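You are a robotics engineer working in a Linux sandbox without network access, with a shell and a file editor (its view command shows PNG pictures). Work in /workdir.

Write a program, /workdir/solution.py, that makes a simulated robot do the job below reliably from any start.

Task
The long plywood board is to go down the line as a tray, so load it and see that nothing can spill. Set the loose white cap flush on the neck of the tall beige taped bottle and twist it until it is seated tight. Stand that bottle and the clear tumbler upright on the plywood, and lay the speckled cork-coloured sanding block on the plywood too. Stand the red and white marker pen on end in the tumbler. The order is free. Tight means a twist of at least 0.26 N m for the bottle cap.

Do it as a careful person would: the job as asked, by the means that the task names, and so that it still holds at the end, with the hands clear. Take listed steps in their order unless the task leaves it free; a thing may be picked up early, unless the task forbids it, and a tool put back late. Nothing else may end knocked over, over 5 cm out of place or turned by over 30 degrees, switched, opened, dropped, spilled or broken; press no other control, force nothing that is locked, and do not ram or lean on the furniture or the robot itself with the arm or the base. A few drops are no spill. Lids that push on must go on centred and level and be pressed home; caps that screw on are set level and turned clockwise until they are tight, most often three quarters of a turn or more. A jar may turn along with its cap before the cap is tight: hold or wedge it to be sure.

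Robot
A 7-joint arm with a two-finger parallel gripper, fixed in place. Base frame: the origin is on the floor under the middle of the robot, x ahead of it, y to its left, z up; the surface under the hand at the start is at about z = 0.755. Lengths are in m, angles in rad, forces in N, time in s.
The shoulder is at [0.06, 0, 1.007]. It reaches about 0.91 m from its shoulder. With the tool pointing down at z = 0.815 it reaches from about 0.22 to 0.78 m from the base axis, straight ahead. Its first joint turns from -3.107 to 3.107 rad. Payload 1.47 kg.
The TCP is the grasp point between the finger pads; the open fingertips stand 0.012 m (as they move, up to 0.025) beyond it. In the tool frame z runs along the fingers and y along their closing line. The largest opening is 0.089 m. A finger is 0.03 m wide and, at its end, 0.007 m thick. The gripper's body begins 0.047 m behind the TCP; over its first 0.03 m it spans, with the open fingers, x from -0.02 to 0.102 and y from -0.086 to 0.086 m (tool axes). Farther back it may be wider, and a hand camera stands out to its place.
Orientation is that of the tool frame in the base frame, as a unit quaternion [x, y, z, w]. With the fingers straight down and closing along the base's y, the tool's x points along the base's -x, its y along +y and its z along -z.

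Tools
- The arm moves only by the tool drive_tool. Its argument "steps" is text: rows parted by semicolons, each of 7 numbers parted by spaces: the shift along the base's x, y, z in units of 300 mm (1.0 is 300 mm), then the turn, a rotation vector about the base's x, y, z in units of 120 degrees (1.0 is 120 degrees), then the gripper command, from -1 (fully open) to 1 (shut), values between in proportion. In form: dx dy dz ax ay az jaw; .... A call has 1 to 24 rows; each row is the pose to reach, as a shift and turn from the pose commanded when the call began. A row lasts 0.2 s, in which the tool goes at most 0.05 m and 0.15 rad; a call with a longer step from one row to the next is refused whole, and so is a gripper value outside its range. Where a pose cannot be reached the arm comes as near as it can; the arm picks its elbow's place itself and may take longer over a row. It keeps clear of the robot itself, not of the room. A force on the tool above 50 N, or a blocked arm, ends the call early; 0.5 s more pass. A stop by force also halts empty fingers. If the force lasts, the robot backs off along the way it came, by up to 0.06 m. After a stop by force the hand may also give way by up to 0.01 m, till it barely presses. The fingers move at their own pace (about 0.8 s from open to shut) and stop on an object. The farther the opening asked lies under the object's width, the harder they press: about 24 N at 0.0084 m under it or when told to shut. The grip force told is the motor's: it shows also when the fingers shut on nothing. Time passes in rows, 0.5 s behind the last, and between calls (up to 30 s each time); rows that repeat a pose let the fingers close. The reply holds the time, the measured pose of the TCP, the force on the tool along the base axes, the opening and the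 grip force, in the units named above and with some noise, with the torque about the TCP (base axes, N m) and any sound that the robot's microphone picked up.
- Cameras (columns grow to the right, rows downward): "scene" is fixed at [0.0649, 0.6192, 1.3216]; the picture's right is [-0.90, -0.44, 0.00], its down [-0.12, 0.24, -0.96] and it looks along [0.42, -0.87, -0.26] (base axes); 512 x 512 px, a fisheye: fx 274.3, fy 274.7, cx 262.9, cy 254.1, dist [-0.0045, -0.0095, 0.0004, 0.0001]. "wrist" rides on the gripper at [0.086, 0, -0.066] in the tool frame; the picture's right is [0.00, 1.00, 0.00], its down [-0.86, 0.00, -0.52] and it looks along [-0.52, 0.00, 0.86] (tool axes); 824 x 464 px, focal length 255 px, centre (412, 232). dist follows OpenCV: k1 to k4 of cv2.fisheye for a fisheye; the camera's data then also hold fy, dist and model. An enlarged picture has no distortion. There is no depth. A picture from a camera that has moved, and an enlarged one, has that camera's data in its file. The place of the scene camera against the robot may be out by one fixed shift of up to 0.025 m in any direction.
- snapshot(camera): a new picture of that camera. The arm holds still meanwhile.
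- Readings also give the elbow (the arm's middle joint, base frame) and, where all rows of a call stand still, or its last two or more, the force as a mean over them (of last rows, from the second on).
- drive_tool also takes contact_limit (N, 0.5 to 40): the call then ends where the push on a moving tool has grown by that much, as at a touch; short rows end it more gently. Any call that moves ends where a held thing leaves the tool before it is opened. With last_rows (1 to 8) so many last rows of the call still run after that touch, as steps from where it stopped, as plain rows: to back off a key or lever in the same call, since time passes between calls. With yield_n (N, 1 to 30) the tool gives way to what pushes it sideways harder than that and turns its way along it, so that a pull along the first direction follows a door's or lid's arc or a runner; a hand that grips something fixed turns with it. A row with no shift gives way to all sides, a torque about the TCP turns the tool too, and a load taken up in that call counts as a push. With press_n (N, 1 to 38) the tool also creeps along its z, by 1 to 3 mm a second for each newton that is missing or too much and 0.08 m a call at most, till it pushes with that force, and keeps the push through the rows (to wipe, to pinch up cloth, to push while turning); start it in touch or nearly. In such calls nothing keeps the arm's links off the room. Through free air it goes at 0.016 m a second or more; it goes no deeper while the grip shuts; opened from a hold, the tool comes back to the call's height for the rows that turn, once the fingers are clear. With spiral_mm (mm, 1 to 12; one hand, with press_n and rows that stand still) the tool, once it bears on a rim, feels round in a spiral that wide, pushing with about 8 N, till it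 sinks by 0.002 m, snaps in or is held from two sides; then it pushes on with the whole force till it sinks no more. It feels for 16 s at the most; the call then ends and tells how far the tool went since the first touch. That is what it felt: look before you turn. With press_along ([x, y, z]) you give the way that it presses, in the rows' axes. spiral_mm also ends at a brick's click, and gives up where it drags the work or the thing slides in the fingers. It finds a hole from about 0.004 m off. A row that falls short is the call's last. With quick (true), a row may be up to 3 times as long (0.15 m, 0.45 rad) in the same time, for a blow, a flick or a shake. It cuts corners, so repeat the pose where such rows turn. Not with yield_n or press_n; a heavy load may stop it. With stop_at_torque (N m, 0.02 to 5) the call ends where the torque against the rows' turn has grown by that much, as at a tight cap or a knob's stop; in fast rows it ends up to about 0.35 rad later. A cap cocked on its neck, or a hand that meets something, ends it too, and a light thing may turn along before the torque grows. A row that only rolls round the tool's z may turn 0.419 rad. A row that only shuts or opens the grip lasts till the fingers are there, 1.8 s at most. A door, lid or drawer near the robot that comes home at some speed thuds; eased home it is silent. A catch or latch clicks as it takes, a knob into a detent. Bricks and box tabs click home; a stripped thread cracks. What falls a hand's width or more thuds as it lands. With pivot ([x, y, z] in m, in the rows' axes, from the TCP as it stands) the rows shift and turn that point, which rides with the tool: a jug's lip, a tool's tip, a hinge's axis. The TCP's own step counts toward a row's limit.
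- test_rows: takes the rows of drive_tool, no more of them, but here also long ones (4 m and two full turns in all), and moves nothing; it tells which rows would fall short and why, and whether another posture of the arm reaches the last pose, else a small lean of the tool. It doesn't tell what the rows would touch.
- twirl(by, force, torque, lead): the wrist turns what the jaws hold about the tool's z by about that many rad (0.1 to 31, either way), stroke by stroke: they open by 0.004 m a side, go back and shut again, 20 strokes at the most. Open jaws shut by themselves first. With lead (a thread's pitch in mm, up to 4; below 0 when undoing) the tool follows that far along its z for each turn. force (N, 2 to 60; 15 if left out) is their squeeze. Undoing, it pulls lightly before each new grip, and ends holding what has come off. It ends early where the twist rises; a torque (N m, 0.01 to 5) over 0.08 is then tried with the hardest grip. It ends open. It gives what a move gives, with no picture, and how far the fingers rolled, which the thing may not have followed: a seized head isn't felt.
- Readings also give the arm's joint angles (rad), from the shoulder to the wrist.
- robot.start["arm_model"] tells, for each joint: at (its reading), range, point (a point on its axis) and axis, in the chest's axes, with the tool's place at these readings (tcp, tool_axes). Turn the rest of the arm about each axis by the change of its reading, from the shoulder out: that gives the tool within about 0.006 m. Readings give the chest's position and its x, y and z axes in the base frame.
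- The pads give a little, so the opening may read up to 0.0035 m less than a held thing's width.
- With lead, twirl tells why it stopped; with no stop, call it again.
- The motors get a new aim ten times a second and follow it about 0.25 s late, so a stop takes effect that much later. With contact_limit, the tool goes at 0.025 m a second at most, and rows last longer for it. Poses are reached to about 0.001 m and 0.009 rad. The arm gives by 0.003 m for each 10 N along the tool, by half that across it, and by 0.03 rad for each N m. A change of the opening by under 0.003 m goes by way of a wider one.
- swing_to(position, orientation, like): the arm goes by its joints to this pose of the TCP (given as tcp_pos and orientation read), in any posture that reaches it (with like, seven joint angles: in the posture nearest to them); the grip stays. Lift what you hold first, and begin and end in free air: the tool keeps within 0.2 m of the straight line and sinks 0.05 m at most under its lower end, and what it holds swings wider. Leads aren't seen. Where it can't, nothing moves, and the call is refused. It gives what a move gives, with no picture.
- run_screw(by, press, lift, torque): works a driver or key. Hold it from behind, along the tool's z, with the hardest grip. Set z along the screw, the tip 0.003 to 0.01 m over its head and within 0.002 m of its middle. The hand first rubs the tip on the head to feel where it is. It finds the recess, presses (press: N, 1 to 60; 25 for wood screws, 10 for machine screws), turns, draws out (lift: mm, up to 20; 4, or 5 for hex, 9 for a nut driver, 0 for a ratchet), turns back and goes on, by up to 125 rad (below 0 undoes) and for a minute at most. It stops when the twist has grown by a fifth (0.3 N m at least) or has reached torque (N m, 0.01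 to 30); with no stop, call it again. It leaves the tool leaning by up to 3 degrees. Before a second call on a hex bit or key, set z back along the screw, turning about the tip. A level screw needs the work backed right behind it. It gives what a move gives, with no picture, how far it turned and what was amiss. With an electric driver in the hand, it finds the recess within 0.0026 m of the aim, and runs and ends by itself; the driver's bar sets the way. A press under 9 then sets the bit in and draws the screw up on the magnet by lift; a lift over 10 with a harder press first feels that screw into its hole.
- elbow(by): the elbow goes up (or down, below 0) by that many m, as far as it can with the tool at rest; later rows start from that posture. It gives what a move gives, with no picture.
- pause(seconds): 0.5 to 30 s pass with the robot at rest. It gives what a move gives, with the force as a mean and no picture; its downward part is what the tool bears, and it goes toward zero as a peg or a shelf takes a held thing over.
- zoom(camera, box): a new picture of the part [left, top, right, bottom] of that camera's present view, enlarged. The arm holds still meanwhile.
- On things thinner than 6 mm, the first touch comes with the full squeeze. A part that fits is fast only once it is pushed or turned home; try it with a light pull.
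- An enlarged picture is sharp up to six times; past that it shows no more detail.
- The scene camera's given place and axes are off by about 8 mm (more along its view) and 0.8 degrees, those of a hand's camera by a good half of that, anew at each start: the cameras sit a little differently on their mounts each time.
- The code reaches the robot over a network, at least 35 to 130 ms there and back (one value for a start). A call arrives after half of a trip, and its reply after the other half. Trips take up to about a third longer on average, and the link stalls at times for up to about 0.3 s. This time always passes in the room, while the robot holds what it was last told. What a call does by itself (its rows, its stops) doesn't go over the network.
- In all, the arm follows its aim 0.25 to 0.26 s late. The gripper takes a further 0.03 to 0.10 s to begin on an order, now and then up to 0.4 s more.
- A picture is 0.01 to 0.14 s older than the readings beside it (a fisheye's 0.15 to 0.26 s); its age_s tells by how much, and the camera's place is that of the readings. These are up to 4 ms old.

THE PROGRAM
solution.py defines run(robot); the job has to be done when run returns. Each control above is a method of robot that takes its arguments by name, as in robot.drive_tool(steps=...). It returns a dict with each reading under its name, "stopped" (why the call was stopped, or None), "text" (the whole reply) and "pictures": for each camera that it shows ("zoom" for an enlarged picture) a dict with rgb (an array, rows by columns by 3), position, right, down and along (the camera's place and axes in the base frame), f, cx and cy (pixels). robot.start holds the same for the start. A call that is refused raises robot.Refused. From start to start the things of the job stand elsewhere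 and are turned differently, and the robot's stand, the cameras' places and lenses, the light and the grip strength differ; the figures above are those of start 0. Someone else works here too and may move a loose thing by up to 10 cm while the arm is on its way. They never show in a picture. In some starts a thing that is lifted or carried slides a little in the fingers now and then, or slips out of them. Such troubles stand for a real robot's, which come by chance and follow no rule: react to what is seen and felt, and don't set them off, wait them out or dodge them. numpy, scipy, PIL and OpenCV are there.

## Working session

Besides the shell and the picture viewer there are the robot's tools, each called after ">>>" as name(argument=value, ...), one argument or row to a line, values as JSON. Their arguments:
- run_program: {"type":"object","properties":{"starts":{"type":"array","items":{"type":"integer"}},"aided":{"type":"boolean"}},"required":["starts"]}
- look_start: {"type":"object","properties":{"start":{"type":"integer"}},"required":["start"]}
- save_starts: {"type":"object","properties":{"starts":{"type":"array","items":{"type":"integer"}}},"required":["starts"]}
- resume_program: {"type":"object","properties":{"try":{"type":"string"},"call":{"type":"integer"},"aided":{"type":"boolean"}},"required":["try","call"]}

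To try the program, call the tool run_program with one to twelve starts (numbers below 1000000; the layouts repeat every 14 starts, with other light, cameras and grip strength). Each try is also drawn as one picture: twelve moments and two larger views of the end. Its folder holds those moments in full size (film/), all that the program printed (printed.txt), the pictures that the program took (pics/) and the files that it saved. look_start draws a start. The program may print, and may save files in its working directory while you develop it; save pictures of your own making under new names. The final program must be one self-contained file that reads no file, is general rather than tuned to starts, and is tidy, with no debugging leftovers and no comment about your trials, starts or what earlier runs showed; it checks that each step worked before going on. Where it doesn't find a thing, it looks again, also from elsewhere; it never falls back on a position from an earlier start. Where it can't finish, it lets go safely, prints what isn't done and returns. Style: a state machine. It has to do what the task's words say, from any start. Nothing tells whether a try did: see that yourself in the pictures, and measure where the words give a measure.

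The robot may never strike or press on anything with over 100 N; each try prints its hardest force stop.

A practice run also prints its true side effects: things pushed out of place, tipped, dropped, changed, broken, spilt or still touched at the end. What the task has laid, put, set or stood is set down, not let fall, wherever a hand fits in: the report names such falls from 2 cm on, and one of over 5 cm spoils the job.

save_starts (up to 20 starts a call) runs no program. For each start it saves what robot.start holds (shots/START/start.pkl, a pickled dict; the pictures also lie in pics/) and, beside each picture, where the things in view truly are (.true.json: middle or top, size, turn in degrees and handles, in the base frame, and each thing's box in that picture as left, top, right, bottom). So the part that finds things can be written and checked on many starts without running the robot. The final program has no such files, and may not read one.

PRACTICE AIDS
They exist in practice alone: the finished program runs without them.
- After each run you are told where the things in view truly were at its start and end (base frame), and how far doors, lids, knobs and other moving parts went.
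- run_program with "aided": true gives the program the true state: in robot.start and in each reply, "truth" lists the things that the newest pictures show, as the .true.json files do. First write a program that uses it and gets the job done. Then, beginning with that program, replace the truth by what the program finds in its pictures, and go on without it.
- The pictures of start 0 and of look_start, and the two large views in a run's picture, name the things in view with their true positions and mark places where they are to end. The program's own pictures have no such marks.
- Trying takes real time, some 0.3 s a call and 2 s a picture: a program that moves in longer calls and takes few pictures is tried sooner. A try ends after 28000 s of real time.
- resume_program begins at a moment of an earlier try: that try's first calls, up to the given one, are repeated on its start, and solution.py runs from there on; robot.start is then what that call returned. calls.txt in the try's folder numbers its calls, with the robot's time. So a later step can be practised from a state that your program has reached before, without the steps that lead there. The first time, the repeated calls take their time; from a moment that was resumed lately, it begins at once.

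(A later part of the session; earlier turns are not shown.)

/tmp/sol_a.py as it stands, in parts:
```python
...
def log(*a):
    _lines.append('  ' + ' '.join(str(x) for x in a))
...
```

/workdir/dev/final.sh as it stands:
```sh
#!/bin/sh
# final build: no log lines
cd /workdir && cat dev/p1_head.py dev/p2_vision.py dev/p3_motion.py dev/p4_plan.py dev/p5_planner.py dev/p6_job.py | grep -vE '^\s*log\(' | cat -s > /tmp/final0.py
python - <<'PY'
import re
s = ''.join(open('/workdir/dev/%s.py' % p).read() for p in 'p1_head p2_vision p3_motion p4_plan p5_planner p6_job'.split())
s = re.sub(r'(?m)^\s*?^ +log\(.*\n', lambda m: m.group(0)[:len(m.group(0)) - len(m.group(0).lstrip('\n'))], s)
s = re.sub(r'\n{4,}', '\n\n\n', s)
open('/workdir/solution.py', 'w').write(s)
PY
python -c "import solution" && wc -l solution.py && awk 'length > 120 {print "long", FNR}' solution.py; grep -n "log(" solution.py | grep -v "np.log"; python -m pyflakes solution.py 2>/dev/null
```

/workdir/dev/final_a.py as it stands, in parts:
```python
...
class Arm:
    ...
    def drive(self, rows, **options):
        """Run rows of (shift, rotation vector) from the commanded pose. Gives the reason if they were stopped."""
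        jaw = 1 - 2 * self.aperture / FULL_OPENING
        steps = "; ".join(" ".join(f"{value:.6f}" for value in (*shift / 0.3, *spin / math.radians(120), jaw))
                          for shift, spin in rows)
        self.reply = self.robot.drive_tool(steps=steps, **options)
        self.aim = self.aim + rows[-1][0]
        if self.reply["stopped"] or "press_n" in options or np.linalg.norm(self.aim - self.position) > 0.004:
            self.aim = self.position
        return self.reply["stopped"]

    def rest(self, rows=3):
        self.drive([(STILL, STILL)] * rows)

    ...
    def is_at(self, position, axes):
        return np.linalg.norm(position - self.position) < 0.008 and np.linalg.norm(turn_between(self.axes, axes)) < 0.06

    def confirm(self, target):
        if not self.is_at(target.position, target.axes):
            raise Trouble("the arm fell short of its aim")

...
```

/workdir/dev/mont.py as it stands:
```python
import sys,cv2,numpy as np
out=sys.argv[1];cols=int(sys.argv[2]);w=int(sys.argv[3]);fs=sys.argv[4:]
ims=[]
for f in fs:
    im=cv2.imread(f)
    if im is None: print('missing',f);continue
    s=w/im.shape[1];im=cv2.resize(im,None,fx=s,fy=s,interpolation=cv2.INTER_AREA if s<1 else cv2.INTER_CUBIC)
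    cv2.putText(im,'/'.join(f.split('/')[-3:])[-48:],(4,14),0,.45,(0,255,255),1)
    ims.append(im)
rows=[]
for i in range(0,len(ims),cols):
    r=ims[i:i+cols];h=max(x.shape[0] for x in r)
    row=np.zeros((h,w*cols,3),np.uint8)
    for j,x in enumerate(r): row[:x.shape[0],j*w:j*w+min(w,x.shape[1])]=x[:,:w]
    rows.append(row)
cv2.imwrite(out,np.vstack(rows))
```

>>> run_program(
  starts=[128,129,130,131,132,133,134,135,136,137],
)

```text
start 128: the program ran to its end; ended at 606 s after 346 calls; force stops 0; side effects: none; picture: runs/047_start128/film.png
truly, at the start (base frame, m): taped bottle middle [0.549, 0.277, 0.881], turned -88.0 degrees; sanding block middle [0.255, 0.558, 0.77], turned 139.0 degrees; long plywood offcut middle [0.578, 0.619, 0.75], turned -117.0 degrees; tumbler middle [0.371, 0.283, 0.801], turned -141.0 degrees; marker pen middle [0.153, 0.653, 0.764], turned 147.0 degrees
truly, at the end (base frame, m): taped bottle middle [0.674, 0.568, 0.879], turned -120.0 degrees; sanding block middle [0.478, 0.667, 0.768], turned 58.0 degrees; long plywood offcut middle [0.578, 0.619, 0.75], turned -117.0 degrees; tumbler middle [0.579, 0.618, 0.799], turned -87.0 degrees; marker pen middle [0.587, 0.627, 0.825], turned -137.0 degrees; bottle cap middle [0.674, 0.568, 1.002], turned -164.0 degrees
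truly, parts that move: pliers handle turns from 0 (shut) to 30 (open) degrees: 0 at the start, 0 to 0 on the way, 0 at the end
DELIVER: a move was stopped: stopped in row 17: the held thing left the tool; the commanded pose is now the measured one
The cap took a twist of 0.37 N m.

start 129: the program ran to its end; ended at 591 s after 352 calls; force stops 0; side effects: none; picture: runs/047_start129/film.png
truly, at the start (base frame, m): taped bottle middle [0.374, -0.358, 0.881], turned 32.0 degrees; sanding block middle [0.48, 0.138, 0.77], turned 89.0 degrees; long plywood offcut middle [0.832, 0.008, 0.75], turned -165.0 degrees; tumbler middle [0.427, -0.158, 0.801], turned -47.0 degrees; marker pen middle [0.47, 0.311, 0.764], turned 102.0 degrees; bottle cap middle [0.4, -0.249, 0.763], turned 90.0 degrees
truly, at the end (base frame, m): taped bottle middle [0.86, -0.1, 0.879], turned 18.0 degrees; sanding block middle [0.804, 0.116, 0.768], turned 9.0 degrees; long plywood offcut middle [0.832, 0.008, 0.75], turned -165.0 degrees; tumbler middle [0.832, 0.009, 0.799], turned 34.0 degrees; marker pen middle [0.844, 0.012, 0.826], turned 2.0 degrees; bottle cap middle [0.86, -0.1, 1.002], turned 161.0 degrees
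truly, parts that move: pliers handle turns from 0 (shut) to 30 (open) degrees: 0 at the start, 0 to 0 on the way, 0 at the end
PICK: the fingers did not close on the marker
The cap took a twist of 0.41 N m.

start 130: the program ran to its end; ended at 506 s after 301 calls; force stops 0; side effects: none; picture: runs/047_start130/film.png
truly, at the start (base frame, m): taped bottle middle [0.526, 0.106, 0.881], turned -14.0 degrees; sanding block middle [0.201, 0.443, 0.77], turned 143.0 degrees; long plywood offcut middle [0.351, 0.547, 0.75], turned -139.0 degrees; tumbler middle [0.388, 0.203, 0.801], turned -126.0 degrees; marker pen middle [0.098, 0.566, 0.764], turned 147.0 degrees; shoe hammer middle [0.078, 0.41, 0.767], turned 139.0 degrees; rubber stamp middle [0.006, 0.63, 0.794], turned 140.0 degrees
truly, at the end (base frame, m): taped bottle middle [0.431, 0.454, 0.879], turned -26.0 degrees; sanding block middle [0.279, 0.631, 0.768], turned 117.0 degrees; long plywood offcut middle [0.351, 0.547, 0.75], turned -139.0 degrees; tumbler middle [0.359, 0.537, 0.799], turned -97.0 degrees; marker pen middle [0.366, 0.546, 0.824], turned 58.0 degrees; bottle cap middle [0.431, 0.454, 1.002], turned -144.0 degrees; ink pad middle [0.282, 0.319, 0.763], turned 135.0 degrees
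truly, parts that move: pliers handle turns from 0 (shut) to 30 (open) degrees: 0 at the start, 0 to 0 on the way, 0 at the end
PICK: the block is not where it was
The cap took a twist of 0.37 N m.

start 131: the program ran to its end; ended at 474 s after 281 calls; force stops 0; side effects: none; picture: runs/047_start131/film.png
truly, at the start (base frame, m): taped bottle middle [0.274, -0.277, 0.881], turned -68.0 degrees; sanding block middle [0.355, 0.21, 0.77], turned 98.0 degrees; long plywood offcut middle [0.754, -0.039, 0.75], turned -171.0 degrees; tumbler middle [0.359, -0.073, 0.801], turned -167.0 degrees; marker pen middle [0.37, 0.37, 0.764], turned 102.0 degrees
truly, at the end (base frame, m): taped bottle middle [0.771, -0.149, 0.879], turned -82.0 degrees; sanding block middle [0.735, 0.069, 0.768], turned 6.0 degrees; long plywood offcut middle [0.754, -0.039, 0.75], turned -171.0 degrees; tumbler middle [0.743, -0.04, 0.799], turned -157.0 degrees; marker pen middle [0.761, -0.043, 0.829], turned -3.0 degrees; bottle cap middle [0.771, -0.149, 1.002], turned 158.0 degrees
truly, parts that move: pliers handle turns from 0 (shut) to 30 (open) degrees: 0 at the start, 0 to 0 on the way, 0 at the end
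The cap took a twist of 0.40 N m.

start 132: the program ran to its end; ended at 659 s after 393 calls; force stops 0; side effects: none; picture: runs/047_start132/film.png
truly, at the start (base frame, m): taped bottle middle [0.499, 0.023, 0.881], turned -126.0 degrees; sanding block middle [0.174, 0.47, 0.77], turned 143.0 degrees; long plywood offcut middle [0.622, 0.556, 0.75], turned -148.0 degrees; tumbler middle [0.379, 0.072, 0.801], turned -149.0 degrees; marker pen middle [0.071, 0.593, 0.764], turned 147.0 degrees
truly, at the end (base frame, m): taped bottle middle [0.681, 0.461, 0.879], turned -161.0 degrees; sanding block middle [0.563, 0.648, 0.768], turned -151.0 degrees; long plywood offcut middle [0.622, 0.556, 0.75], turned -148.0 degrees; tumbler middle [0.622, 0.556, 0.799], turned -29.0 degrees; marker pen middle [0.63, 0.563, 0.825], turned 47.0 degrees; bottle cap middle [0.681, 0.461, 1.002], turned 173.0 degrees
truly, parts that move: pliers handle turns from 0 (shut) to 30 (open) degrees: 0 at the start, 0 to 0 on the way, 0 at the end
PICK: the block is not where it was
DELIVER: a move was stopped: stopped in row 24: the held thing left the tool; the commanded pose is now the measured one
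DELIVER: a move was stopped: stopped in row 10: the held thing left the tool; the commanded pose is now the measured one
The cap took a twist of 0.37 N m.

start 133: the program ran to its end; ended at 502 s after 292 calls; force stops 0; side effects: none; picture: runs/047_start133/film.png
truly, at the start (base frame, m): taped bottle middle [0.309, -0.316, 0.881], turned -2.0 degrees; sanding block middle [0.355, 0.146, 0.77], turned 98.0 degrees; long plywood offcut middle [0.765, 0.061, 0.75], turned -13.0 degrees; tumbler middle [0.244, -0.119, 0.801], turned -6.0 degrees; marker pen middle [0.379, 0.299, 0.764], turned -126.0 degrees; bottle cap middle [0.3, -0.254, 0.763], turned 90.0 degrees
truly, at the end (base frame, m): taped bottle middle [0.741, -0.043, 0.879], turned 7.0 degrees; sanding block middle [0.792, 0.168, 0.768], turned 170.0 degrees; long plywood offcut middle [0.765, 0.061, 0.75], turned -13.0 degrees; tumbler middle [0.767, 0.063, 0.799], turned 169.0 degrees; marker pen middle [0.779, 0.068, 0.825], turned -169.0 degrees; bottle cap middle [0.741, -0.043, 1.002], turned 150.0 degrees
truly, parts that move: pliers handle turns from 0 (shut) to 30 (open) degrees: 0 at the start, 0 to 0 on the way, 0 at the end
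The cap took a twist of 0.36 N m.

start 134: the program ran to its end; ended at 540 s after 329 calls; force stops 0; side effects: none; picture: runs/047_start134/film.png
truly, at the start (base frame, m): taped bottle middle [0.521, 0.145, 0.881], turned -129.0 degrees; sanding block middle [0.171, 0.472, 0.77], turned 143.0 degrees; long plywood offcut middle [0.474, 0.714, 0.75], turned 71.0 degrees; tumbler middle [0.293, 0.18, 0.801], turned -20.0 degrees; marker pen middle [0.069, 0.596, 0.764], turned 147.0 degrees
truly, at the end (base frame, m): taped bottle middle [0.576, 0.681, 0.879], turned -152.0 degrees; sanding block middle [0.367, 0.749, 0.768], turned 67.0 degrees; long plywood offcut middle [0.474, 0.714, 0.75], turned 71.0 degrees; tumbler middle [0.472, 0.714, 0.799], turned 94.0 degrees; marker pen middle [0.478, 0.725, 0.825], turned 62.0 degrees; bottle cap middle [0.576, 0.681, 1.002], turned -153.0 degrees
truly, parts that move: pliers handle turns from 0 (shut) to 30 (open) degrees: 0 at the start, 0 to 0 on the way, 0 at the end
The cap took a twist of 0.43 N m.
DELIVER: row 1 steps farther than a row can; nothing moved

start 135: the program ran to its end; ended at 542 s after 321 calls; force stops 0; side effects: none; picture: runs/047_start135/film.png
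truly, at the start (base frame, m): taped bottle middle [0.516, 0.112, 0.881], turned -45.0 degrees; sanding block middle [0.235, 0.479, 0.77], turned 143.0 degrees; long plywood offcut middle [0.493, 0.552, 0.75], turned -115.0 degrees; tumbler middle [0.368, 0.203, 0.801], turned 1.0 degrees; marker pen middle [0.132, 0.603, 0.764], turned 147.0 degrees; ink pad middle [0.316, 0.356, 0.763], turned 135.0 degrees; shoe hammer middle [0.112, 0.447, 0.767], turned 139.0 degrees
truly, at the end (base frame, m): taped bottle middle [0.593, 0.506, 0.879], turned -71.0 degrees; sanding block middle [0.395, 0.599, 0.768], turned 61.0 degrees; long plywood offcut middle [0.493, 0.552, 0.75], turned -115.0 degrees; tumbler middle [0.489, 0.54, 0.799], turned 19.0 degrees; marker pen middle [0.499, 0.547, 0.825], turned 49.0 degrees; bottle cap middle [0.593, 0.506, 1.002], turned -160.0 degrees; ink pad middle [0.316, 0.356, 0.763], turned 135.0 degrees
truly, parts that move: pliers handle turns from 0 (shut) to 30 (open) degrees: 0 at the start, 0 to 0 on the way, 0 at the end
The cap took a twist of 0.37 N m.

start 136: the program ran to its end; ended at 599 s after 363 calls; force stops 0; side effects: none; picture: runs/047_start136/film.png
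truly, at the start (base frame, m): taped bottle middle [0.411, -0.268, 0.881], turned -68.0 degrees; sanding block middle [0.523, 0.392, 0.77], turned -101.0 degrees; long plywood offcut middle [0.683, 0.208, 0.75], turned -180.0 degrees; tumbler middle [0.533, 0.089, 0.801], turned -91.0 degrees; marker pen middle [0.52, 0.549, 0.764], turned 102.0 degrees; bottle cap middle [0.45, -0.011, 0.763], turned 90.0 degrees
truly, at the end (base frame, m): taped bottle middle [0.684, 0.085, 0.879], turned -80.0 degrees; sanding block middle [0.683, 0.318, 0.768], turned -96.0 degrees; long plywood offcut middle [0.683, 0.208, 0.75], turned -180.0 degrees; tumbler middle [0.684, 0.194, 0.799], turned -84.0 degrees; marker pen middle [0.7, 0.201, 0.828], turned -162.0 degrees; bottle cap middle [0.684, 0.085, 1.002], turned 153.0 degrees; ink pad middle [0.475, 0.244, 0.763], turned 90.0 degrees
truly, parts that move: pliers handle turns from 0 (shut) to 30 (open) degrees: 0 at the start, 0 to 0 on the way, 0 at the end
DELIVER: a move was stopped: stopped in row 10: the held thing left the tool; the commanded pose is now the measured one
DELIVER: the block slipped out of the fingers
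PICK: the block is not where it was
The cap took a twist of 0.39 N m.

start 137: the program ran to its end; ended at 489 s after 299 calls; force stops 0; side effects: none; picture: runs/047_start137/film.png
truly, at the start (base frame, m): taped bottle middle [0.374, -0.237, 0.881], turned 138.0 degrees; sanding block middle [0.387, 0.221, 0.77], turned -82.0 degrees; long plywood offcut middle [0.746, 0.097, 0.75], turned 179.0 degrees; tumbler middle [0.228, -0.069, 0.801], turned 5.0 degrees; marker pen middle [0.397, 0.377, 0.764], turned 94.0 degrees; bottle cap middle [0.3, -0.174, 0.763], turned 90.0 degrees
truly, at the end (base frame, m): taped bottle middle [0.744, -0.01, 0.879], turned 119.0 degrees; sanding block middle [0.746, 0.208, 0.768], turned -175.0 degrees; long plywood offcut middle [0.746, 0.097, 0.75], turned 179.0 degrees; tumbler middle [0.745, 0.098, 0.799], turned 174.0 degrees; marker pen middle [0.756, 0.102, 0.825], turned 9.0 degrees; bottle cap middle [0.744, -0.01, 1.001], turned 165.0 degrees
truly, parts that move: pliers handle turns from 0 (shut) to 30 (open) degrees: 0 at the start, 0 to 0 on the way, 0 at the end
The cap took a twist of 0.43 N m.
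```

```bash
cd /workdir && grep -n -i "refus" runs/047_start134/calls.txt; tail -62 runs/047_start134/calls.txt | tr '\n' ';' | sed 's/ s / /g; s/drive_tool/d/g'; echo; ls runs/047_start134 runs/047_start134/film; fs=""; for s in 128 129 130 131 132 133 134 135 136 137; do f=$(ls runs/047_start$s/pics/*_zoom.png | tail -1); fs="$fs $f"; done; python dev/mont.py /tmp/m.png 4 400 $fs
```

```text
267 449.2 d;268 451.2 d;269 453.6 d;270 455.3 d;271 458.5 d;272 460.0 d;273 462.3 d;274 463.3 d;275 464.9 d;276 467.7 swing_to;277 468.7 pause;278 468.8 zoom;279 472.5 swing_to;280 473.6 pause;281 473.6 zoom;282 481.2 swing_to;283 482.8 d;284 483.7 d;285 484.8 pause;286 484.8 zoom;287 489.1 d;288 490.1 pause;289 490.2 zoom;290 492.8 d;291 493.8 d;292 500.0 d;293 500.8 d;294 501.7 d;295 502.8 pause;296 502.8 zoom;297 504.3 d;298 507.6 d;299 509.1 d;300 510.7 d;301 511.6 d;302 513.2 d;303 515.2 swing_to;304 516.3 pause;305 516.3 zoom;306 517.6 pause;307 517.6 zoom;308 520.1 swing_to;309 521.1 pause;310 521.2 zoom;311 523.9 pause;312 523.9 zoom;313 526.2 swing_to;314 527.3 pause;315 527.3 zoom;316 528.5 pause;317 528.5 zoom;318 530.7 swing_to;319 531.7 pause;320 531.7 zoom;321 534.0 swing_to;322 535.0 pause;323 535.1 zoom;324 537.5 swing_to;325 538.5 pause;326 538.5 zoom;327 539.9 pause;328 540.0 zoom;
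runs/047_start134:
calls.txt
film
film.png
pics
printed.txt
solution.py

runs/047_start134/film:
00_0s.png
01_27s.png
02_60s.png
03_88s.png
04_120s.png
05_160s.png
06_193s.png
07_242s.png
08_304s.png
09_382s.png
10_451s.png
11_540s.png
```

View /tmp/m.png

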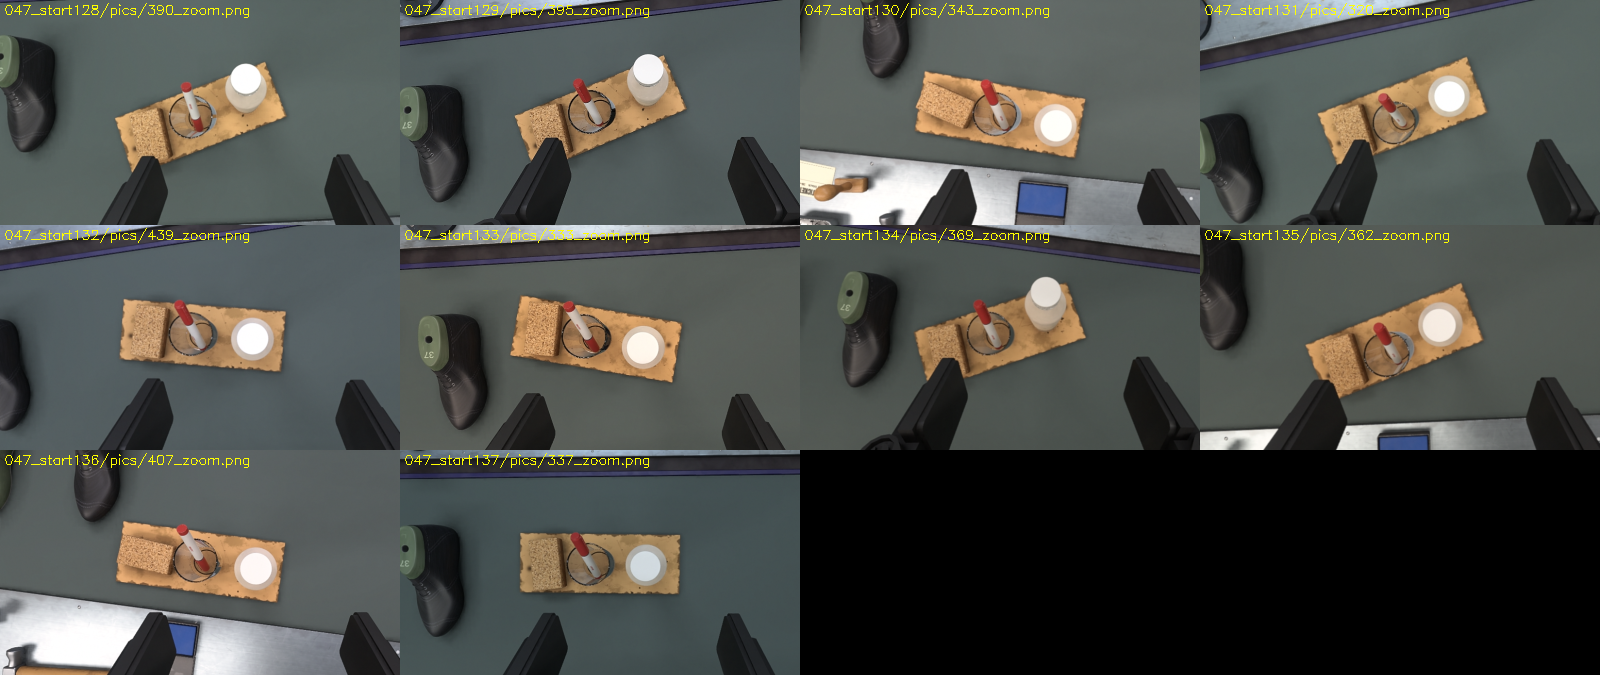

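View /workdir/runs/047_start134/film.png

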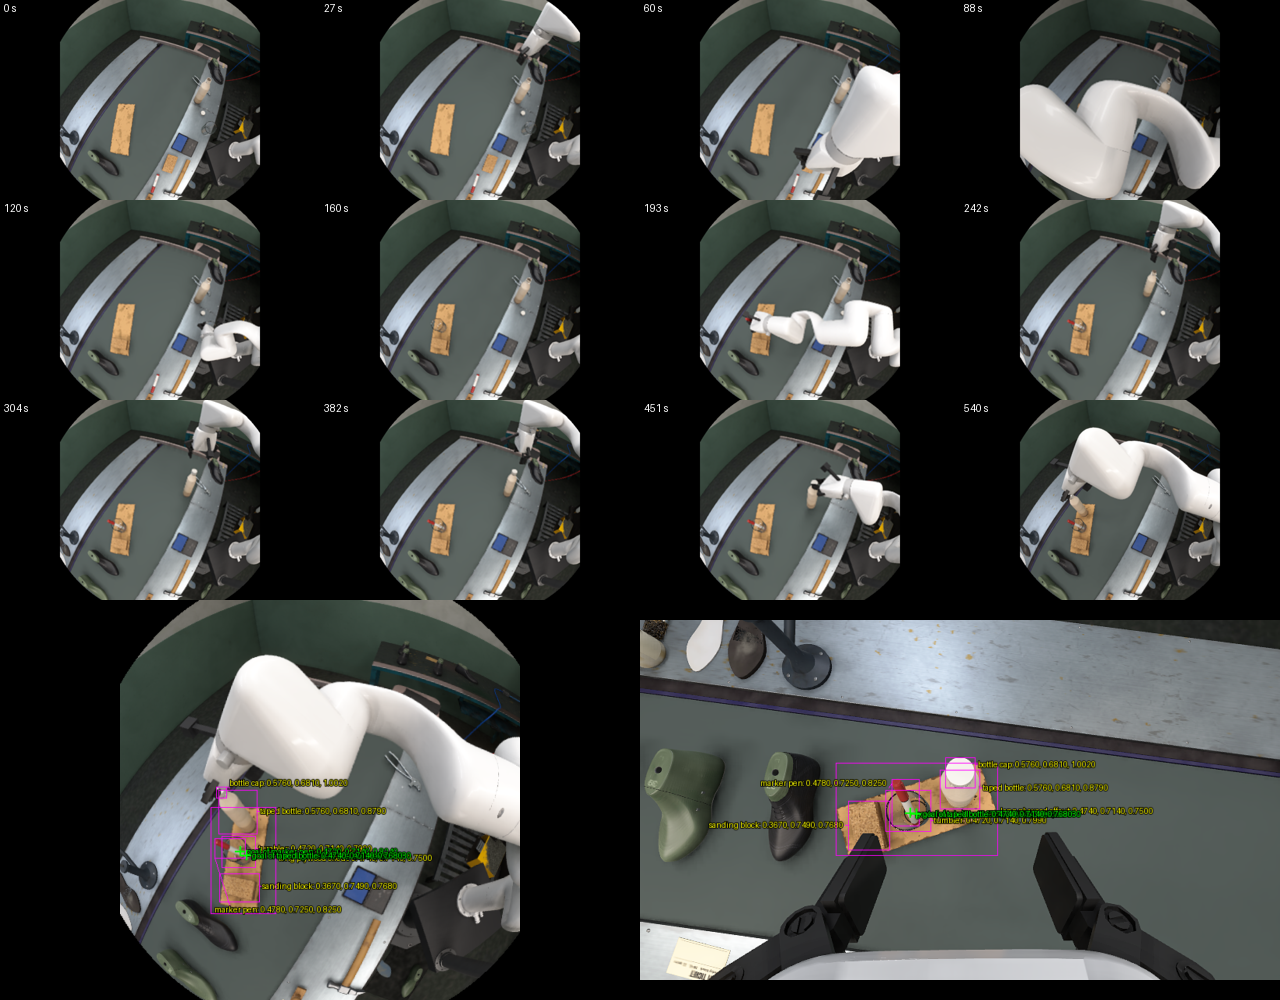

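```bash
cd /workdir && sed -n 246,276p runs/047_start134/calls.txt | tr '\n' ';' | sed 's/ s / /g; s/drive_tool/d/g'; echo; grep -l "lagging" runs/0[34]*_start*/log.txt | wc -l; grep -h -B2 -A1 "lagging" runs/04[125]_start*/log.txt runs/038_start*/log.txt | cut -c1-170 | head -40; grep -A4 "grasp bottle" runs/045_start120/log.txt | tail -5 | cut -c1-200;  grep -A4 "grasp bottle" runs/041_start106/log.txt | tail -5 | cut -c1-200
```

```text
246 412.8 d;247 414.5 d;248 416.4 swing_to;249 417.5 pause;250 417.5 zoom;251 421.1 swing_to;252 422.1 pause;253 422.1 zoom;254 427.9 swing_to;255 430.2 d;256 431.2 d;257 432.2 pause;258 432.3 zoom;259 436.2 d;260 437.3 pause;261 437.3 zoom;262 440.1 d;263 441.7 d;264 443.4 d;265 446.6 d;266 447.8 d;267 449.2 d;268 451.2 d;269 453.6 d;270 455.3 d;271 458.5 d;272 460.0 d;273 462.3 d;274 463.3 d;275 464.9 d;276 467.7 swing_to;
4
  spot tumbler [ 0.0916 -0.0126  0.755 ] yaw 0 score 0.22 off 9.1 0.012
  swing refused [ 2.2729 -0.592   0.0982  2.2303 -0.2335  2.3099  2.7542] [-1.953, -1.391, -0.206, 2.402, 0.339, 2.452, -2.016]
  lagging [ 0.0559 -0.0489  0.0037]
  short Pose(position=array([0.0221, 0.1061, 1.1168]), azimuth=-0.5073621487215214, tilt=0.8498899831583786) [0.0781 0.0571 1.1205] [-2.525, -1.299, -0.501, 2.318, 0.072,
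--
  spot tumbler [0.7543 0.1244 0.753 ] yaw 0 score 0.25 off 2.2 0.012
  spot tumbler [ 0.3225 -0.3661  0.755 ] yaw 0 score 0.65 off 8.1 0.012
  lagging [ 0.001  -0.0036  0.0137]
  short Pose(position=array([ 0.3225, -0.3661,  0.8826]), azimuth=np.float64(1.4513296386358254), tilt=np.float64(0.8726646259971648)) [ 0.3234 -0.3697  0.8963] [-1.164, 
--
  spot bottle [ 0.3238 -0.3681  0.755 ] yaw 0 score 0.86 off 0.3 0.012
  spot tumbler [ 0.3246 -0.3683  0.755 ] yaw 0 score 0.67 off 3.1 0.012
  lagging [-0.0001 -0.0059  0.0135]
  short Pose(position=array([ 0.3246, -0.3683,  0.8826]), azimuth=np.float64(0.45219817569589016), tilt=np.float64(0.8726646259971648)) [ 0.3243 -0.3743  0.8961] [-1.239,
--
  spot bottle [ 0.3234 -0.3686  0.755 ] yaw 0 score 0.87 off 0.6 0.012
  spot tumbler [ 0.3238 -0.3679  0.755 ] yaw 0 score 0.66 off 0.9 0.012
  lagging [-0.0013 -0.0053  0.0138]
  short Pose(position=array([ 0.3238, -0.3679,  0.8826]), azimuth=np.float64(0.8512423684791552), tilt=np.float64(0.8726646259971648)) [ 0.3226 -0.3732  0.8964] [-1.237, 
--
  spot bottle [ 0.3231 -0.3688  0.755 ] yaw 0 score 0.87 off 0.5 0.012
  spot tumbler [ 0.3232 -0.3682  0.755 ] yaw 0 score 0.66 off 0.8 0.012
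  lagging [ 0.0002 -0.0049  0.0137]
  short Pose(position=array([ 0.3232, -0.3682,  0.8826]), azimuth=np.float64(0.4496869410232117), tilt=np.float64(0.8726646259971648)) [ 0.3233 -0.3736  0.8963] [-1.253, 
--
  spot bottle [ 0.3228 -0.369   0.755 ] yaw 0 score 0.87 off 0.3 0.012
  spot tumbler [ 0.3233 -0.3682  0.755 ] yaw 0 score 0.67 off 0.1 0.012
  lagging [ 0.0011 -0.0063  0.0136]
  short Pose(position=array([ 0.3233, -0.3682,  0.8826]), azimuth=np.float64(0.8499065226773205), tilt=np.float64(0.8726646259971648)) [ 0.3244 -0.3745  0.8962] [-1.243, 
  grasp bottle [-0. 55.] 0.0326 27.9 [0.262, -0.065, 0.093, 2.524, -0.016, -0.278, 0.017]
  route [([0.58, 0.195, 1.039], -0.0), ([0.565, 0.662, 1.039], 0.0), ([0.565, 0.662, 1.037], 0.0)]
   [0.827, 0.777, 0.127, 1.201, -0.218, 0.215, 0.138]
  spot board [0.4722 0.714  0.753 ] yaw 161 score 0.94 off 0.4 0.012
  route [([0.565, 0.662, 1.037], 0.0)]
  grasp bottle [ 0. 55.] 0.0325 24.3 [0.377, -0.061, -0.028, 2.515, 0.0, -0.272, -0.002]
  route [([0.584, 0.191, 1.04], 0.0), ([0.566, 0.664, 1.04], 0.0), ([0.566, 0.664, 1.038], 0.0)]
   [0.885, 0.782, 0.045, 1.185, -0.08, 0.22, 0.056]
  spot board [0.474  0.7147 0.753 ] yaw 161 score 0.99 off 0.6 0.012
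  route [([0.566, 0.664, 1.038], 0.0)]
```

```bash
cd /workdir && python - <<'E'
import sys; sys.path.insert(0,'dev'); from sub import sub
sub('p3_motion','''                self.rest()
        self.confirm(target)
''','''                self.rest()
            self.confirm(*stretch[-1])
''')
sub('p3_motion','''            self.aim = target.position
            self.confirm(target)
''','''            self.aim = target.position
            self.confirm(target.position, target.axes)
''')
sub('p3_motion','''    def confirm(self, target):
        if not self.is_at(target.position, target.axes):
            log("short", target, self.position''','''    def confirm(self, position, axes):
        if not self.is_at(position, axes):
            log("short", position, self.position''')
E
dev/final.sh; cp solution.py dev/final_b.py; diff dev/final_a.py dev/final_b.py; grep -n "confirm(" solution.py
```

```text
1603 solution.py
638c638
<         self.confirm(target)
---
>             self.confirm(*stretch[-1])
649c649
<             self.confirm(target)
---
>             self.confirm(target.position, target.axes)
656,657c656,657
<     def confirm(self, target):
<         if not self.is_at(target.position, target.axes):
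---
>     def confirm(self, position, axes):
>         if not self.is_at(position, axes):
638:            self.confirm(*stretch[-1])
649:            self.confirm(target.position, target.axes)
656:    def confirm(self, position, axes):
```

>>> run_program(
  starts=[138,139,140,141,142,143,144,145,146,147],
)

```text
start 138: the program ran to its end; ended at 474 s after 281 calls; force stops 0; side effects: none; picture: runs/048_start138/film.png
truly, at the start (base frame, m): taped bottle middle [0.324, -0.368, 0.881], turned -29.0 degrees; sanding block middle [0.355, 0.183, 0.77], turned 98.0 degrees; long plywood offcut middle [0.741, 0.022, 0.75], turned 163.0 degrees; tumbler middle [0.223, -0.128, 0.801], turned -169.0 degrees; marker pen middle [0.37, 0.343, 0.764], turned 102.0 degrees
truly, at the end (base frame, m): taped bottle middle [0.706, -0.083, 0.879], turned -34.0 degrees; sanding block middle [0.773, 0.126, 0.768], turned 167.0 degrees; long plywood offcut middle [0.741, 0.022, 0.75], turned 163.0 degrees; tumbler middle [0.743, 0.02, 0.799], turned 8.0 degrees; marker pen middle [0.754, 0.02, 0.825], turned 8.0 degrees; bottle cap middle [0.706, -0.083, 1.002], turned 172.0 degrees
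truly, parts that move: pliers handle turns from 0 (shut) to 30 (open) degrees: 0 at the start, 0 to 0 on the way, 0 at the end
The cap took a twist of 0.38 N m.

start 139: the program ran to its end; ended at 466 s after 286 calls; force stops 0; side effects: none; picture: runs/048_start139/film.png
truly, at the start (base frame, m): taped bottle middle [0.468, 0.064, 0.881], turned -50.0 degrees; sanding block middle [0.189, 0.455, 0.77], turned 143.0 degrees; long plywood offcut middle [0.593, 0.469, 0.75], turned 54.0 degrees; tumbler middle [0.424, 0.24, 0.801], turned -23.0 degrees; marker pen middle [0.086, 0.578, 0.764], turned 147.0 degrees
truly, at the end (base frame, m): taped bottle middle [0.684, 0.403, 0.879], turned -82.0 degrees; sanding block middle [0.506, 0.533, 0.768], turned 50.0 degrees; long plywood offcut middle [0.593, 0.469, 0.75], turned 54.0 degrees; tumbler middle [0.594, 0.467, 0.799], turned -15.0 degrees; marker pen middle [0.605, 0.473, 0.825], turned 40.0 degrees; bottle cap middle [0.684, 0.403, 1.002], turned -168.0 degrees
truly, parts that move: pliers handle turns from 0 (shut) to 30 (open) degrees: 0 at the start, 0 to 0 on the way, 0 at the end
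The cap took a twist of 0.36 N m.

start 140: the program ran to its end; ended at 735 s after 420 calls; force stops 0; side effects: none; picture: runs/048_start140/film.png
truly, at the start (base frame, m): taped bottle middle [0.515, 0.113, 0.881], turned -154.0 degrees; sanding block middle [0.142, 0.501, 0.77], turned 143.0 degrees; long plywood offcut middle [0.619, 0.521, 0.75], turned -123.0 degrees; tumbler middle [0.281, 0.231, 0.801], turned 92.0 degrees; marker pen middle [0.063, 0.612, 0.764], turned 95.0 degrees; ink pad middle [0.224, 0.378, 0.763], turned 135.0 degrees
truly, at the end (base frame, m): taped bottle middle [0.711, 0.462, 0.879], turned 160.0 degrees; sanding block middle [0.528, 0.582, 0.768], turned 51.0 degrees; long plywood offcut middle [0.619, 0.521, 0.75], turned -123.0 degrees; tumbler middle [0.618, 0.523, 0.799], turned -180.0 degrees; marker pen middle [0.624, 0.533, 0.825], turned 47.0 degrees; bottle cap middle [0.711, 0.462, 1.002], turned 168.0 degrees
truly, parts that move: pliers handle turns from 0 (shut) to 30 (open) degrees: 0 at the start, 0 to 0 on the way, 0 at the end
DELIVER: a move was stopped: stopped in row 3: the held thing left the tool; the commanded pose is now the measured one
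PICK: the marker is no longer in sight
The cap took a twist of 0.40 N m.

start 141: the program ran to its end; ended at 509 s after 299 calls; force stops 0; side effects: none; picture: runs/048_start141/film.png
truly, at the start (base frame, m): taped bottle middle [0.525, 0.03, 0.881], turned -51.0 degrees; sanding block middle [0.219, 0.495, 0.77], turned 143.0 degrees; long plywood offcut middle [0.431, 0.529, 0.75], turned -128.0 degrees; tumbler middle [0.407, 0.244, 0.801], turned 130.0 degrees; marker pen middle [0.117, 0.619, 0.764], turned 147.0 degrees; ink pad middle [0.301, 0.371, 0.763], turned 135.0 degrees
truly, at the end (base frame, m): taped bottle middle [0.52, 0.462, 0.879], turned -68.0 degrees; sanding block middle [0.345, 0.597, 0.768], turned 53.0 degrees; long plywood offcut middle [0.431, 0.529, 0.75], turned -128.0 degrees; tumbler middle [0.432, 0.53, 0.799], turned 151.0 degrees; marker pen middle [0.441, 0.538, 0.825], turned 50.0 degrees; bottle cap middle [0.52, 0.462, 1.002], turned -168.0 degrees; ink pad middle [0.301, 0.371, 0.763], turned 135.0 degrees
truly, parts that move: pliers handle turns from 0 (shut) to 30 (open) degrees: 0 at the start, 0 to 0 on the way, 0 at the end
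The cap took a twist of 0.46 N m.

start 142: the program ran to its end; ended at 497 s after 298 calls; force stops 0; side effects: none; picture: runs/048_start142/film.png
truly, at the start (base frame, m): taped bottle middle [0.549, 0.277, 0.881], turned -88.0 degrees; sanding block middle [0.255, 0.558, 0.77], turned 139.0 degrees; long plywood offcut middle [0.578, 0.619, 0.75], turned -117.0 degrees; tumbler middle [0.371, 0.283, 0.801], turned -141.0 degrees; marker pen middle [0.153, 0.653, 0.764], turned 147.0 degrees
truly, at the end (base frame, m): taped bottle middle [0.674, 0.569, 0.879], turned -127.0 degrees; sanding block middle [0.48, 0.67, 0.768], turned 58.0 degrees; long plywood offcut middle [0.578, 0.619, 0.75], turned -117.0 degrees; tumbler middle [0.578, 0.618, 0.799], turned -110.0 degrees; marker pen middle [0.59, 0.631, 0.828], turned -133.0 degrees; bottle cap middle [0.674, 0.569, 1.002], turned -166.0 degrees
truly, parts that move: pliers handle turns from 0 (shut) to 30 (open) degrees: 0 at the start, 0 to 0 on the way, 0 at the end
PICK: the marker is not where it was
The cap took a twist of 0.37 N m.

start 143: the program ran to its end; ended at 488 s after 299 calls; force stops 0; side effects: none; picture: runs/048_start143/film.png
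truly, at the start (base frame, m): taped bottle middle [0.374, -0.358, 0.881], turned 32.0 degrees; sanding block middle [0.48, 0.138, 0.77], turned 89.0 degrees; long plywood offcut middle [0.832, 0.008, 0.75], turned -165.0 degrees; tumbler middle [0.427, -0.158, 0.801], turned -47.0 degrees; marker pen middle [0.47, 0.311, 0.764], turned 102.0 degrees; shoe hammer middle [0.345, 0.215, 0.767], turned 94.0 degrees; rubber stamp middle [0.45, 0.421, 0.794], turned 95.0 degrees
truly, at the end (base frame, m): taped bottle middle [0.862, -0.096, 0.879], turned 17.0 degrees; sanding block middle [0.804, 0.115, 0.768], turned 9.0 degrees; long plywood offcut middle [0.832, 0.008, 0.75], turned -165.0 degrees; tumbler middle [0.831, 0.008, 0.799], turned 34.0 degrees; marker pen middle [0.842, 0.01, 0.825], turned 3.0 degrees; bottle cap middle [0.862, -0.096, 1.001], turned 154.0 degrees
truly, parts that move: pliers handle turns from 0 (shut) to 30 (open) degrees: 0 at the start, 0 to 0 on the way, 0 at the end
The cap took a twist of 0.42 N m.

start 144: the program ran to its end; ended at 559 s after 347 calls; force stops 0; side effects: none; picture: runs/048_start144/film.png
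truly, at the start (base frame, m): taped bottle middle [0.526, 0.106, 0.881], turned -14.0 degrees; sanding block middle [0.201, 0.443, 0.77], turned 143.0 degrees; long plywood offcut middle [0.351, 0.547, 0.75], turned -139.0 degrees; tumbler middle [0.388, 0.203, 0.801], turned -126.0 degrees; marker pen middle [0.098, 0.566, 0.764], turned 147.0 degrees; shoe hammer middle [0.078, 0.41, 0.767], turned 139.0 degrees
truly, at the end (base frame, m): taped bottle middle [0.425, 0.463, 0.879], turned -24.0 degrees; sanding block middle [0.277, 0.63, 0.768], turned 127.0 degrees; long plywood offcut middle [0.351, 0.547, 0.75], turned -139.0 degrees; tumbler middle [0.349, 0.546, 0.799], turned -98.0 degrees; marker pen middle [0.357, 0.555, 0.825], turned 56.0 degrees; bottle cap middle [0.425, 0.463, 1.002], turned -143.0 degrees; ink pad middle [0.282, 0.319, 0.763], turned 135.0 degrees
truly, parts that move: pliers handle turns from 0 (shut) to 30 (open) degrees: 0 at the start, 0 to 0 on the way, 0 at the end
DELIVER: the block slipped out of the fingers
PICK: the tumbler is not where it was
The cap took a twist of 0.38 N m.

start 145: the program ran to its end; ended at 550 s after 325 calls; force stops 0; side effects: none; picture: runs/048_start145/film.png
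truly, at the start (base frame, m): taped bottle middle [0.274, -0.277, 0.881], turned -68.0 degrees; sanding block middle [0.355, 0.21, 0.77], turned 98.0 degrees; long plywood offcut middle [0.754, -0.039, 0.75], turned -171.0 degrees; tumbler middle [0.359, -0.073, 0.801], turned -167.0 degrees; marker pen middle [0.37, 0.37, 0.764], turned 102.0 degrees; ink pad middle [0.325, 0.065, 0.763], turned 90.0 degrees
truly, at the end (base frame, m): taped bottle middle [0.773, -0.146, 0.879], turned -64.0 degrees; sanding block middle [0.734, 0.071, 0.768], turned 6.0 degrees; long plywood offcut middle [0.754, -0.039, 0.75], turned -171.0 degrees; tumbler middle [0.743, -0.039, 0.799], turned -157.0 degrees; marker pen middle [0.756, -0.042, 0.825], turned -7.0 degrees; bottle cap middle [0.773, -0.146, 1.002], turned 178.0 degrees
truly, parts that move: pliers handle turns from 0 (shut) to 30 (open) degrees: 0 at the start, 0 to 0 on the way, 0 at the end
PICK: the block is not where it was
The cap took a twist of 0.35 N m.

start 146: the program ran to its end; ended at 794 s after 452 calls; force stops 0; side effects: none; picture: runs/048_start146/film.png
truly, at the start (base frame, m): taped bottle middle [0.499, 0.023, 0.881], turned -126.0 degrees; sanding block middle [0.174, 0.47, 0.77], turned 143.0 degrees; long plywood offcut middle [0.622, 0.556, 0.75], turned -148.0 degrees; tumbler middle [0.379, 0.072, 0.801], turned -149.0 degrees; marker pen middle [0.071, 0.593, 0.764], turned 147.0 degrees; bottle cap middle [0.418, 0.148, 0.763], turned 135.0 degrees
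truly, at the end (base frame, m): taped bottle middle [0.68, 0.464, 0.879], turned -162.0 degrees; sanding block middle [0.565, 0.649, 0.768], turned 29.0 degrees; long plywood offcut middle [0.622, 0.556, 0.75], turned -148.0 degrees; tumbler middle [0.622, 0.554, 0.799], turned -25.0 degrees; marker pen middle [0.628, 0.565, 0.824], turned -131.0 degrees; bottle cap middle [0.68, 0.464, 1.002], turned 177.0 degrees
truly, parts that move: pliers handle turns from 0 (shut) to 30 (open) degrees: 0 at the start, 0 to 0 on the way, 0 at the end
PICK: the marker is not where it was
The cap took a twist of 0.38 N m.

start 147: the program ran to its end; ended at 466 s after 284 calls; force stops 0; side effects: none; picture: runs/048_start147/film.png
truly, at the start (base frame, m): taped bottle middle [0.309, -0.316, 0.881], turned -2.0 degrees; sanding block middle [0.355, 0.146, 0.77], turned 98.0 degrees; long plywood offcut middle [0.765, 0.061, 0.75], turned -13.0 degrees; tumbler middle [0.244, -0.119, 0.801], turned -6.0 degrees; marker pen middle [0.379, 0.299, 0.764], turned -126.0 degrees; bottle cap middle [0.3, -0.254, 0.763], turned 90.0 degrees; pliers handle middle [0.365, -0.501, 0.76], turned to 0.0 degrees (shut 0.0, open 30.0); lasting pliers middle [0.385, -0.513, 0.76], turned 153.0 degrees
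truly, at the end (base frame, m): taped bottle middle [0.74, -0.047, 0.879], turned -7.0 degrees; sanding block middle [0.789, 0.168, 0.768], turned 170.0 degrees; long plywood offcut middle [0.765, 0.061, 0.75], turned -13.0 degrees; tumbler middle [0.762, 0.061, 0.799], turned 170.0 degrees; marker pen middle [0.773, 0.067, 0.824], turned -169.0 degrees; bottle cap middle [0.74, -0.047, 1.002], turned 132.0 degrees
truly, parts that move: pliers handle turns from 0 (shut) to 30 (open) degrees: 0 at the start, 0 to 0 on the way, 0 at the end
The cap took a twist of 0.42 N m.
```

```bash
cd /workdir && for s in 140 146; do awk '{k=$4; printf "%s", (k=="swing_to"?" S"int($2):(k=="zoom"?"z":(k=="snapshot"?"w":(k=="pause"?"":"."))))}' runs/048_start$s/calls.txt; echo; echo; done; fs=""; for s in 138 139 140 141 142 143 144 145 146 147; do f=$(ls runs/048_start$s/pics/*_zoom.png | tail -1); fs="$fs $f"; done; python dev/mont.py /tmp/m.png 4 400 $fs
```

```text
 S3w S6w S9w S12w S16w S20w S24w S28w S31w S50z S56z S62..z......z...... S97zz S102z S108z S111z S118..z.z....z...... S152zz S156z S159z S167..z........ S192z S196zzz S211z S218..zzz.... S243z S246zzz S262z S269..z......z...z...... S317z S320z S324z S328..z.z.......... S357z S360z S363z S367..z.z........z...... S414z S416z S421..z.z........ S455z S458..z................ S500z S504..z.............. S541z S545..z................ S588z S592..z.............. S629z S632..z............. S667z S672z S679..z.z....z...... S710zz S715zz S721zz S725z S728z S732zz

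 S3w S7w S10w S13w S16w S20w S24w S28w S31w S49z S54z S61..z......z...... S96zz S103z S108z S111z S118..z.z.....z...... S153zz S157z S161z S169..zzz.... S194z S197zzz S211z S220..z......z...z...... S266z S270z S273z S277..z.z.......... S307z S310z S313z S316..z.z........z................ S388z S390z S395..z.z......... S431z S434..z............... S473z S476..z.............. S513z S516..z.............. S553z S556..z................ S599z S602..z................. S647z S650..z.............. S687z S690..z............. S726z S731z S735..z.z....z...... S768zz S773zz S779zz S783z S787z S791zz
```

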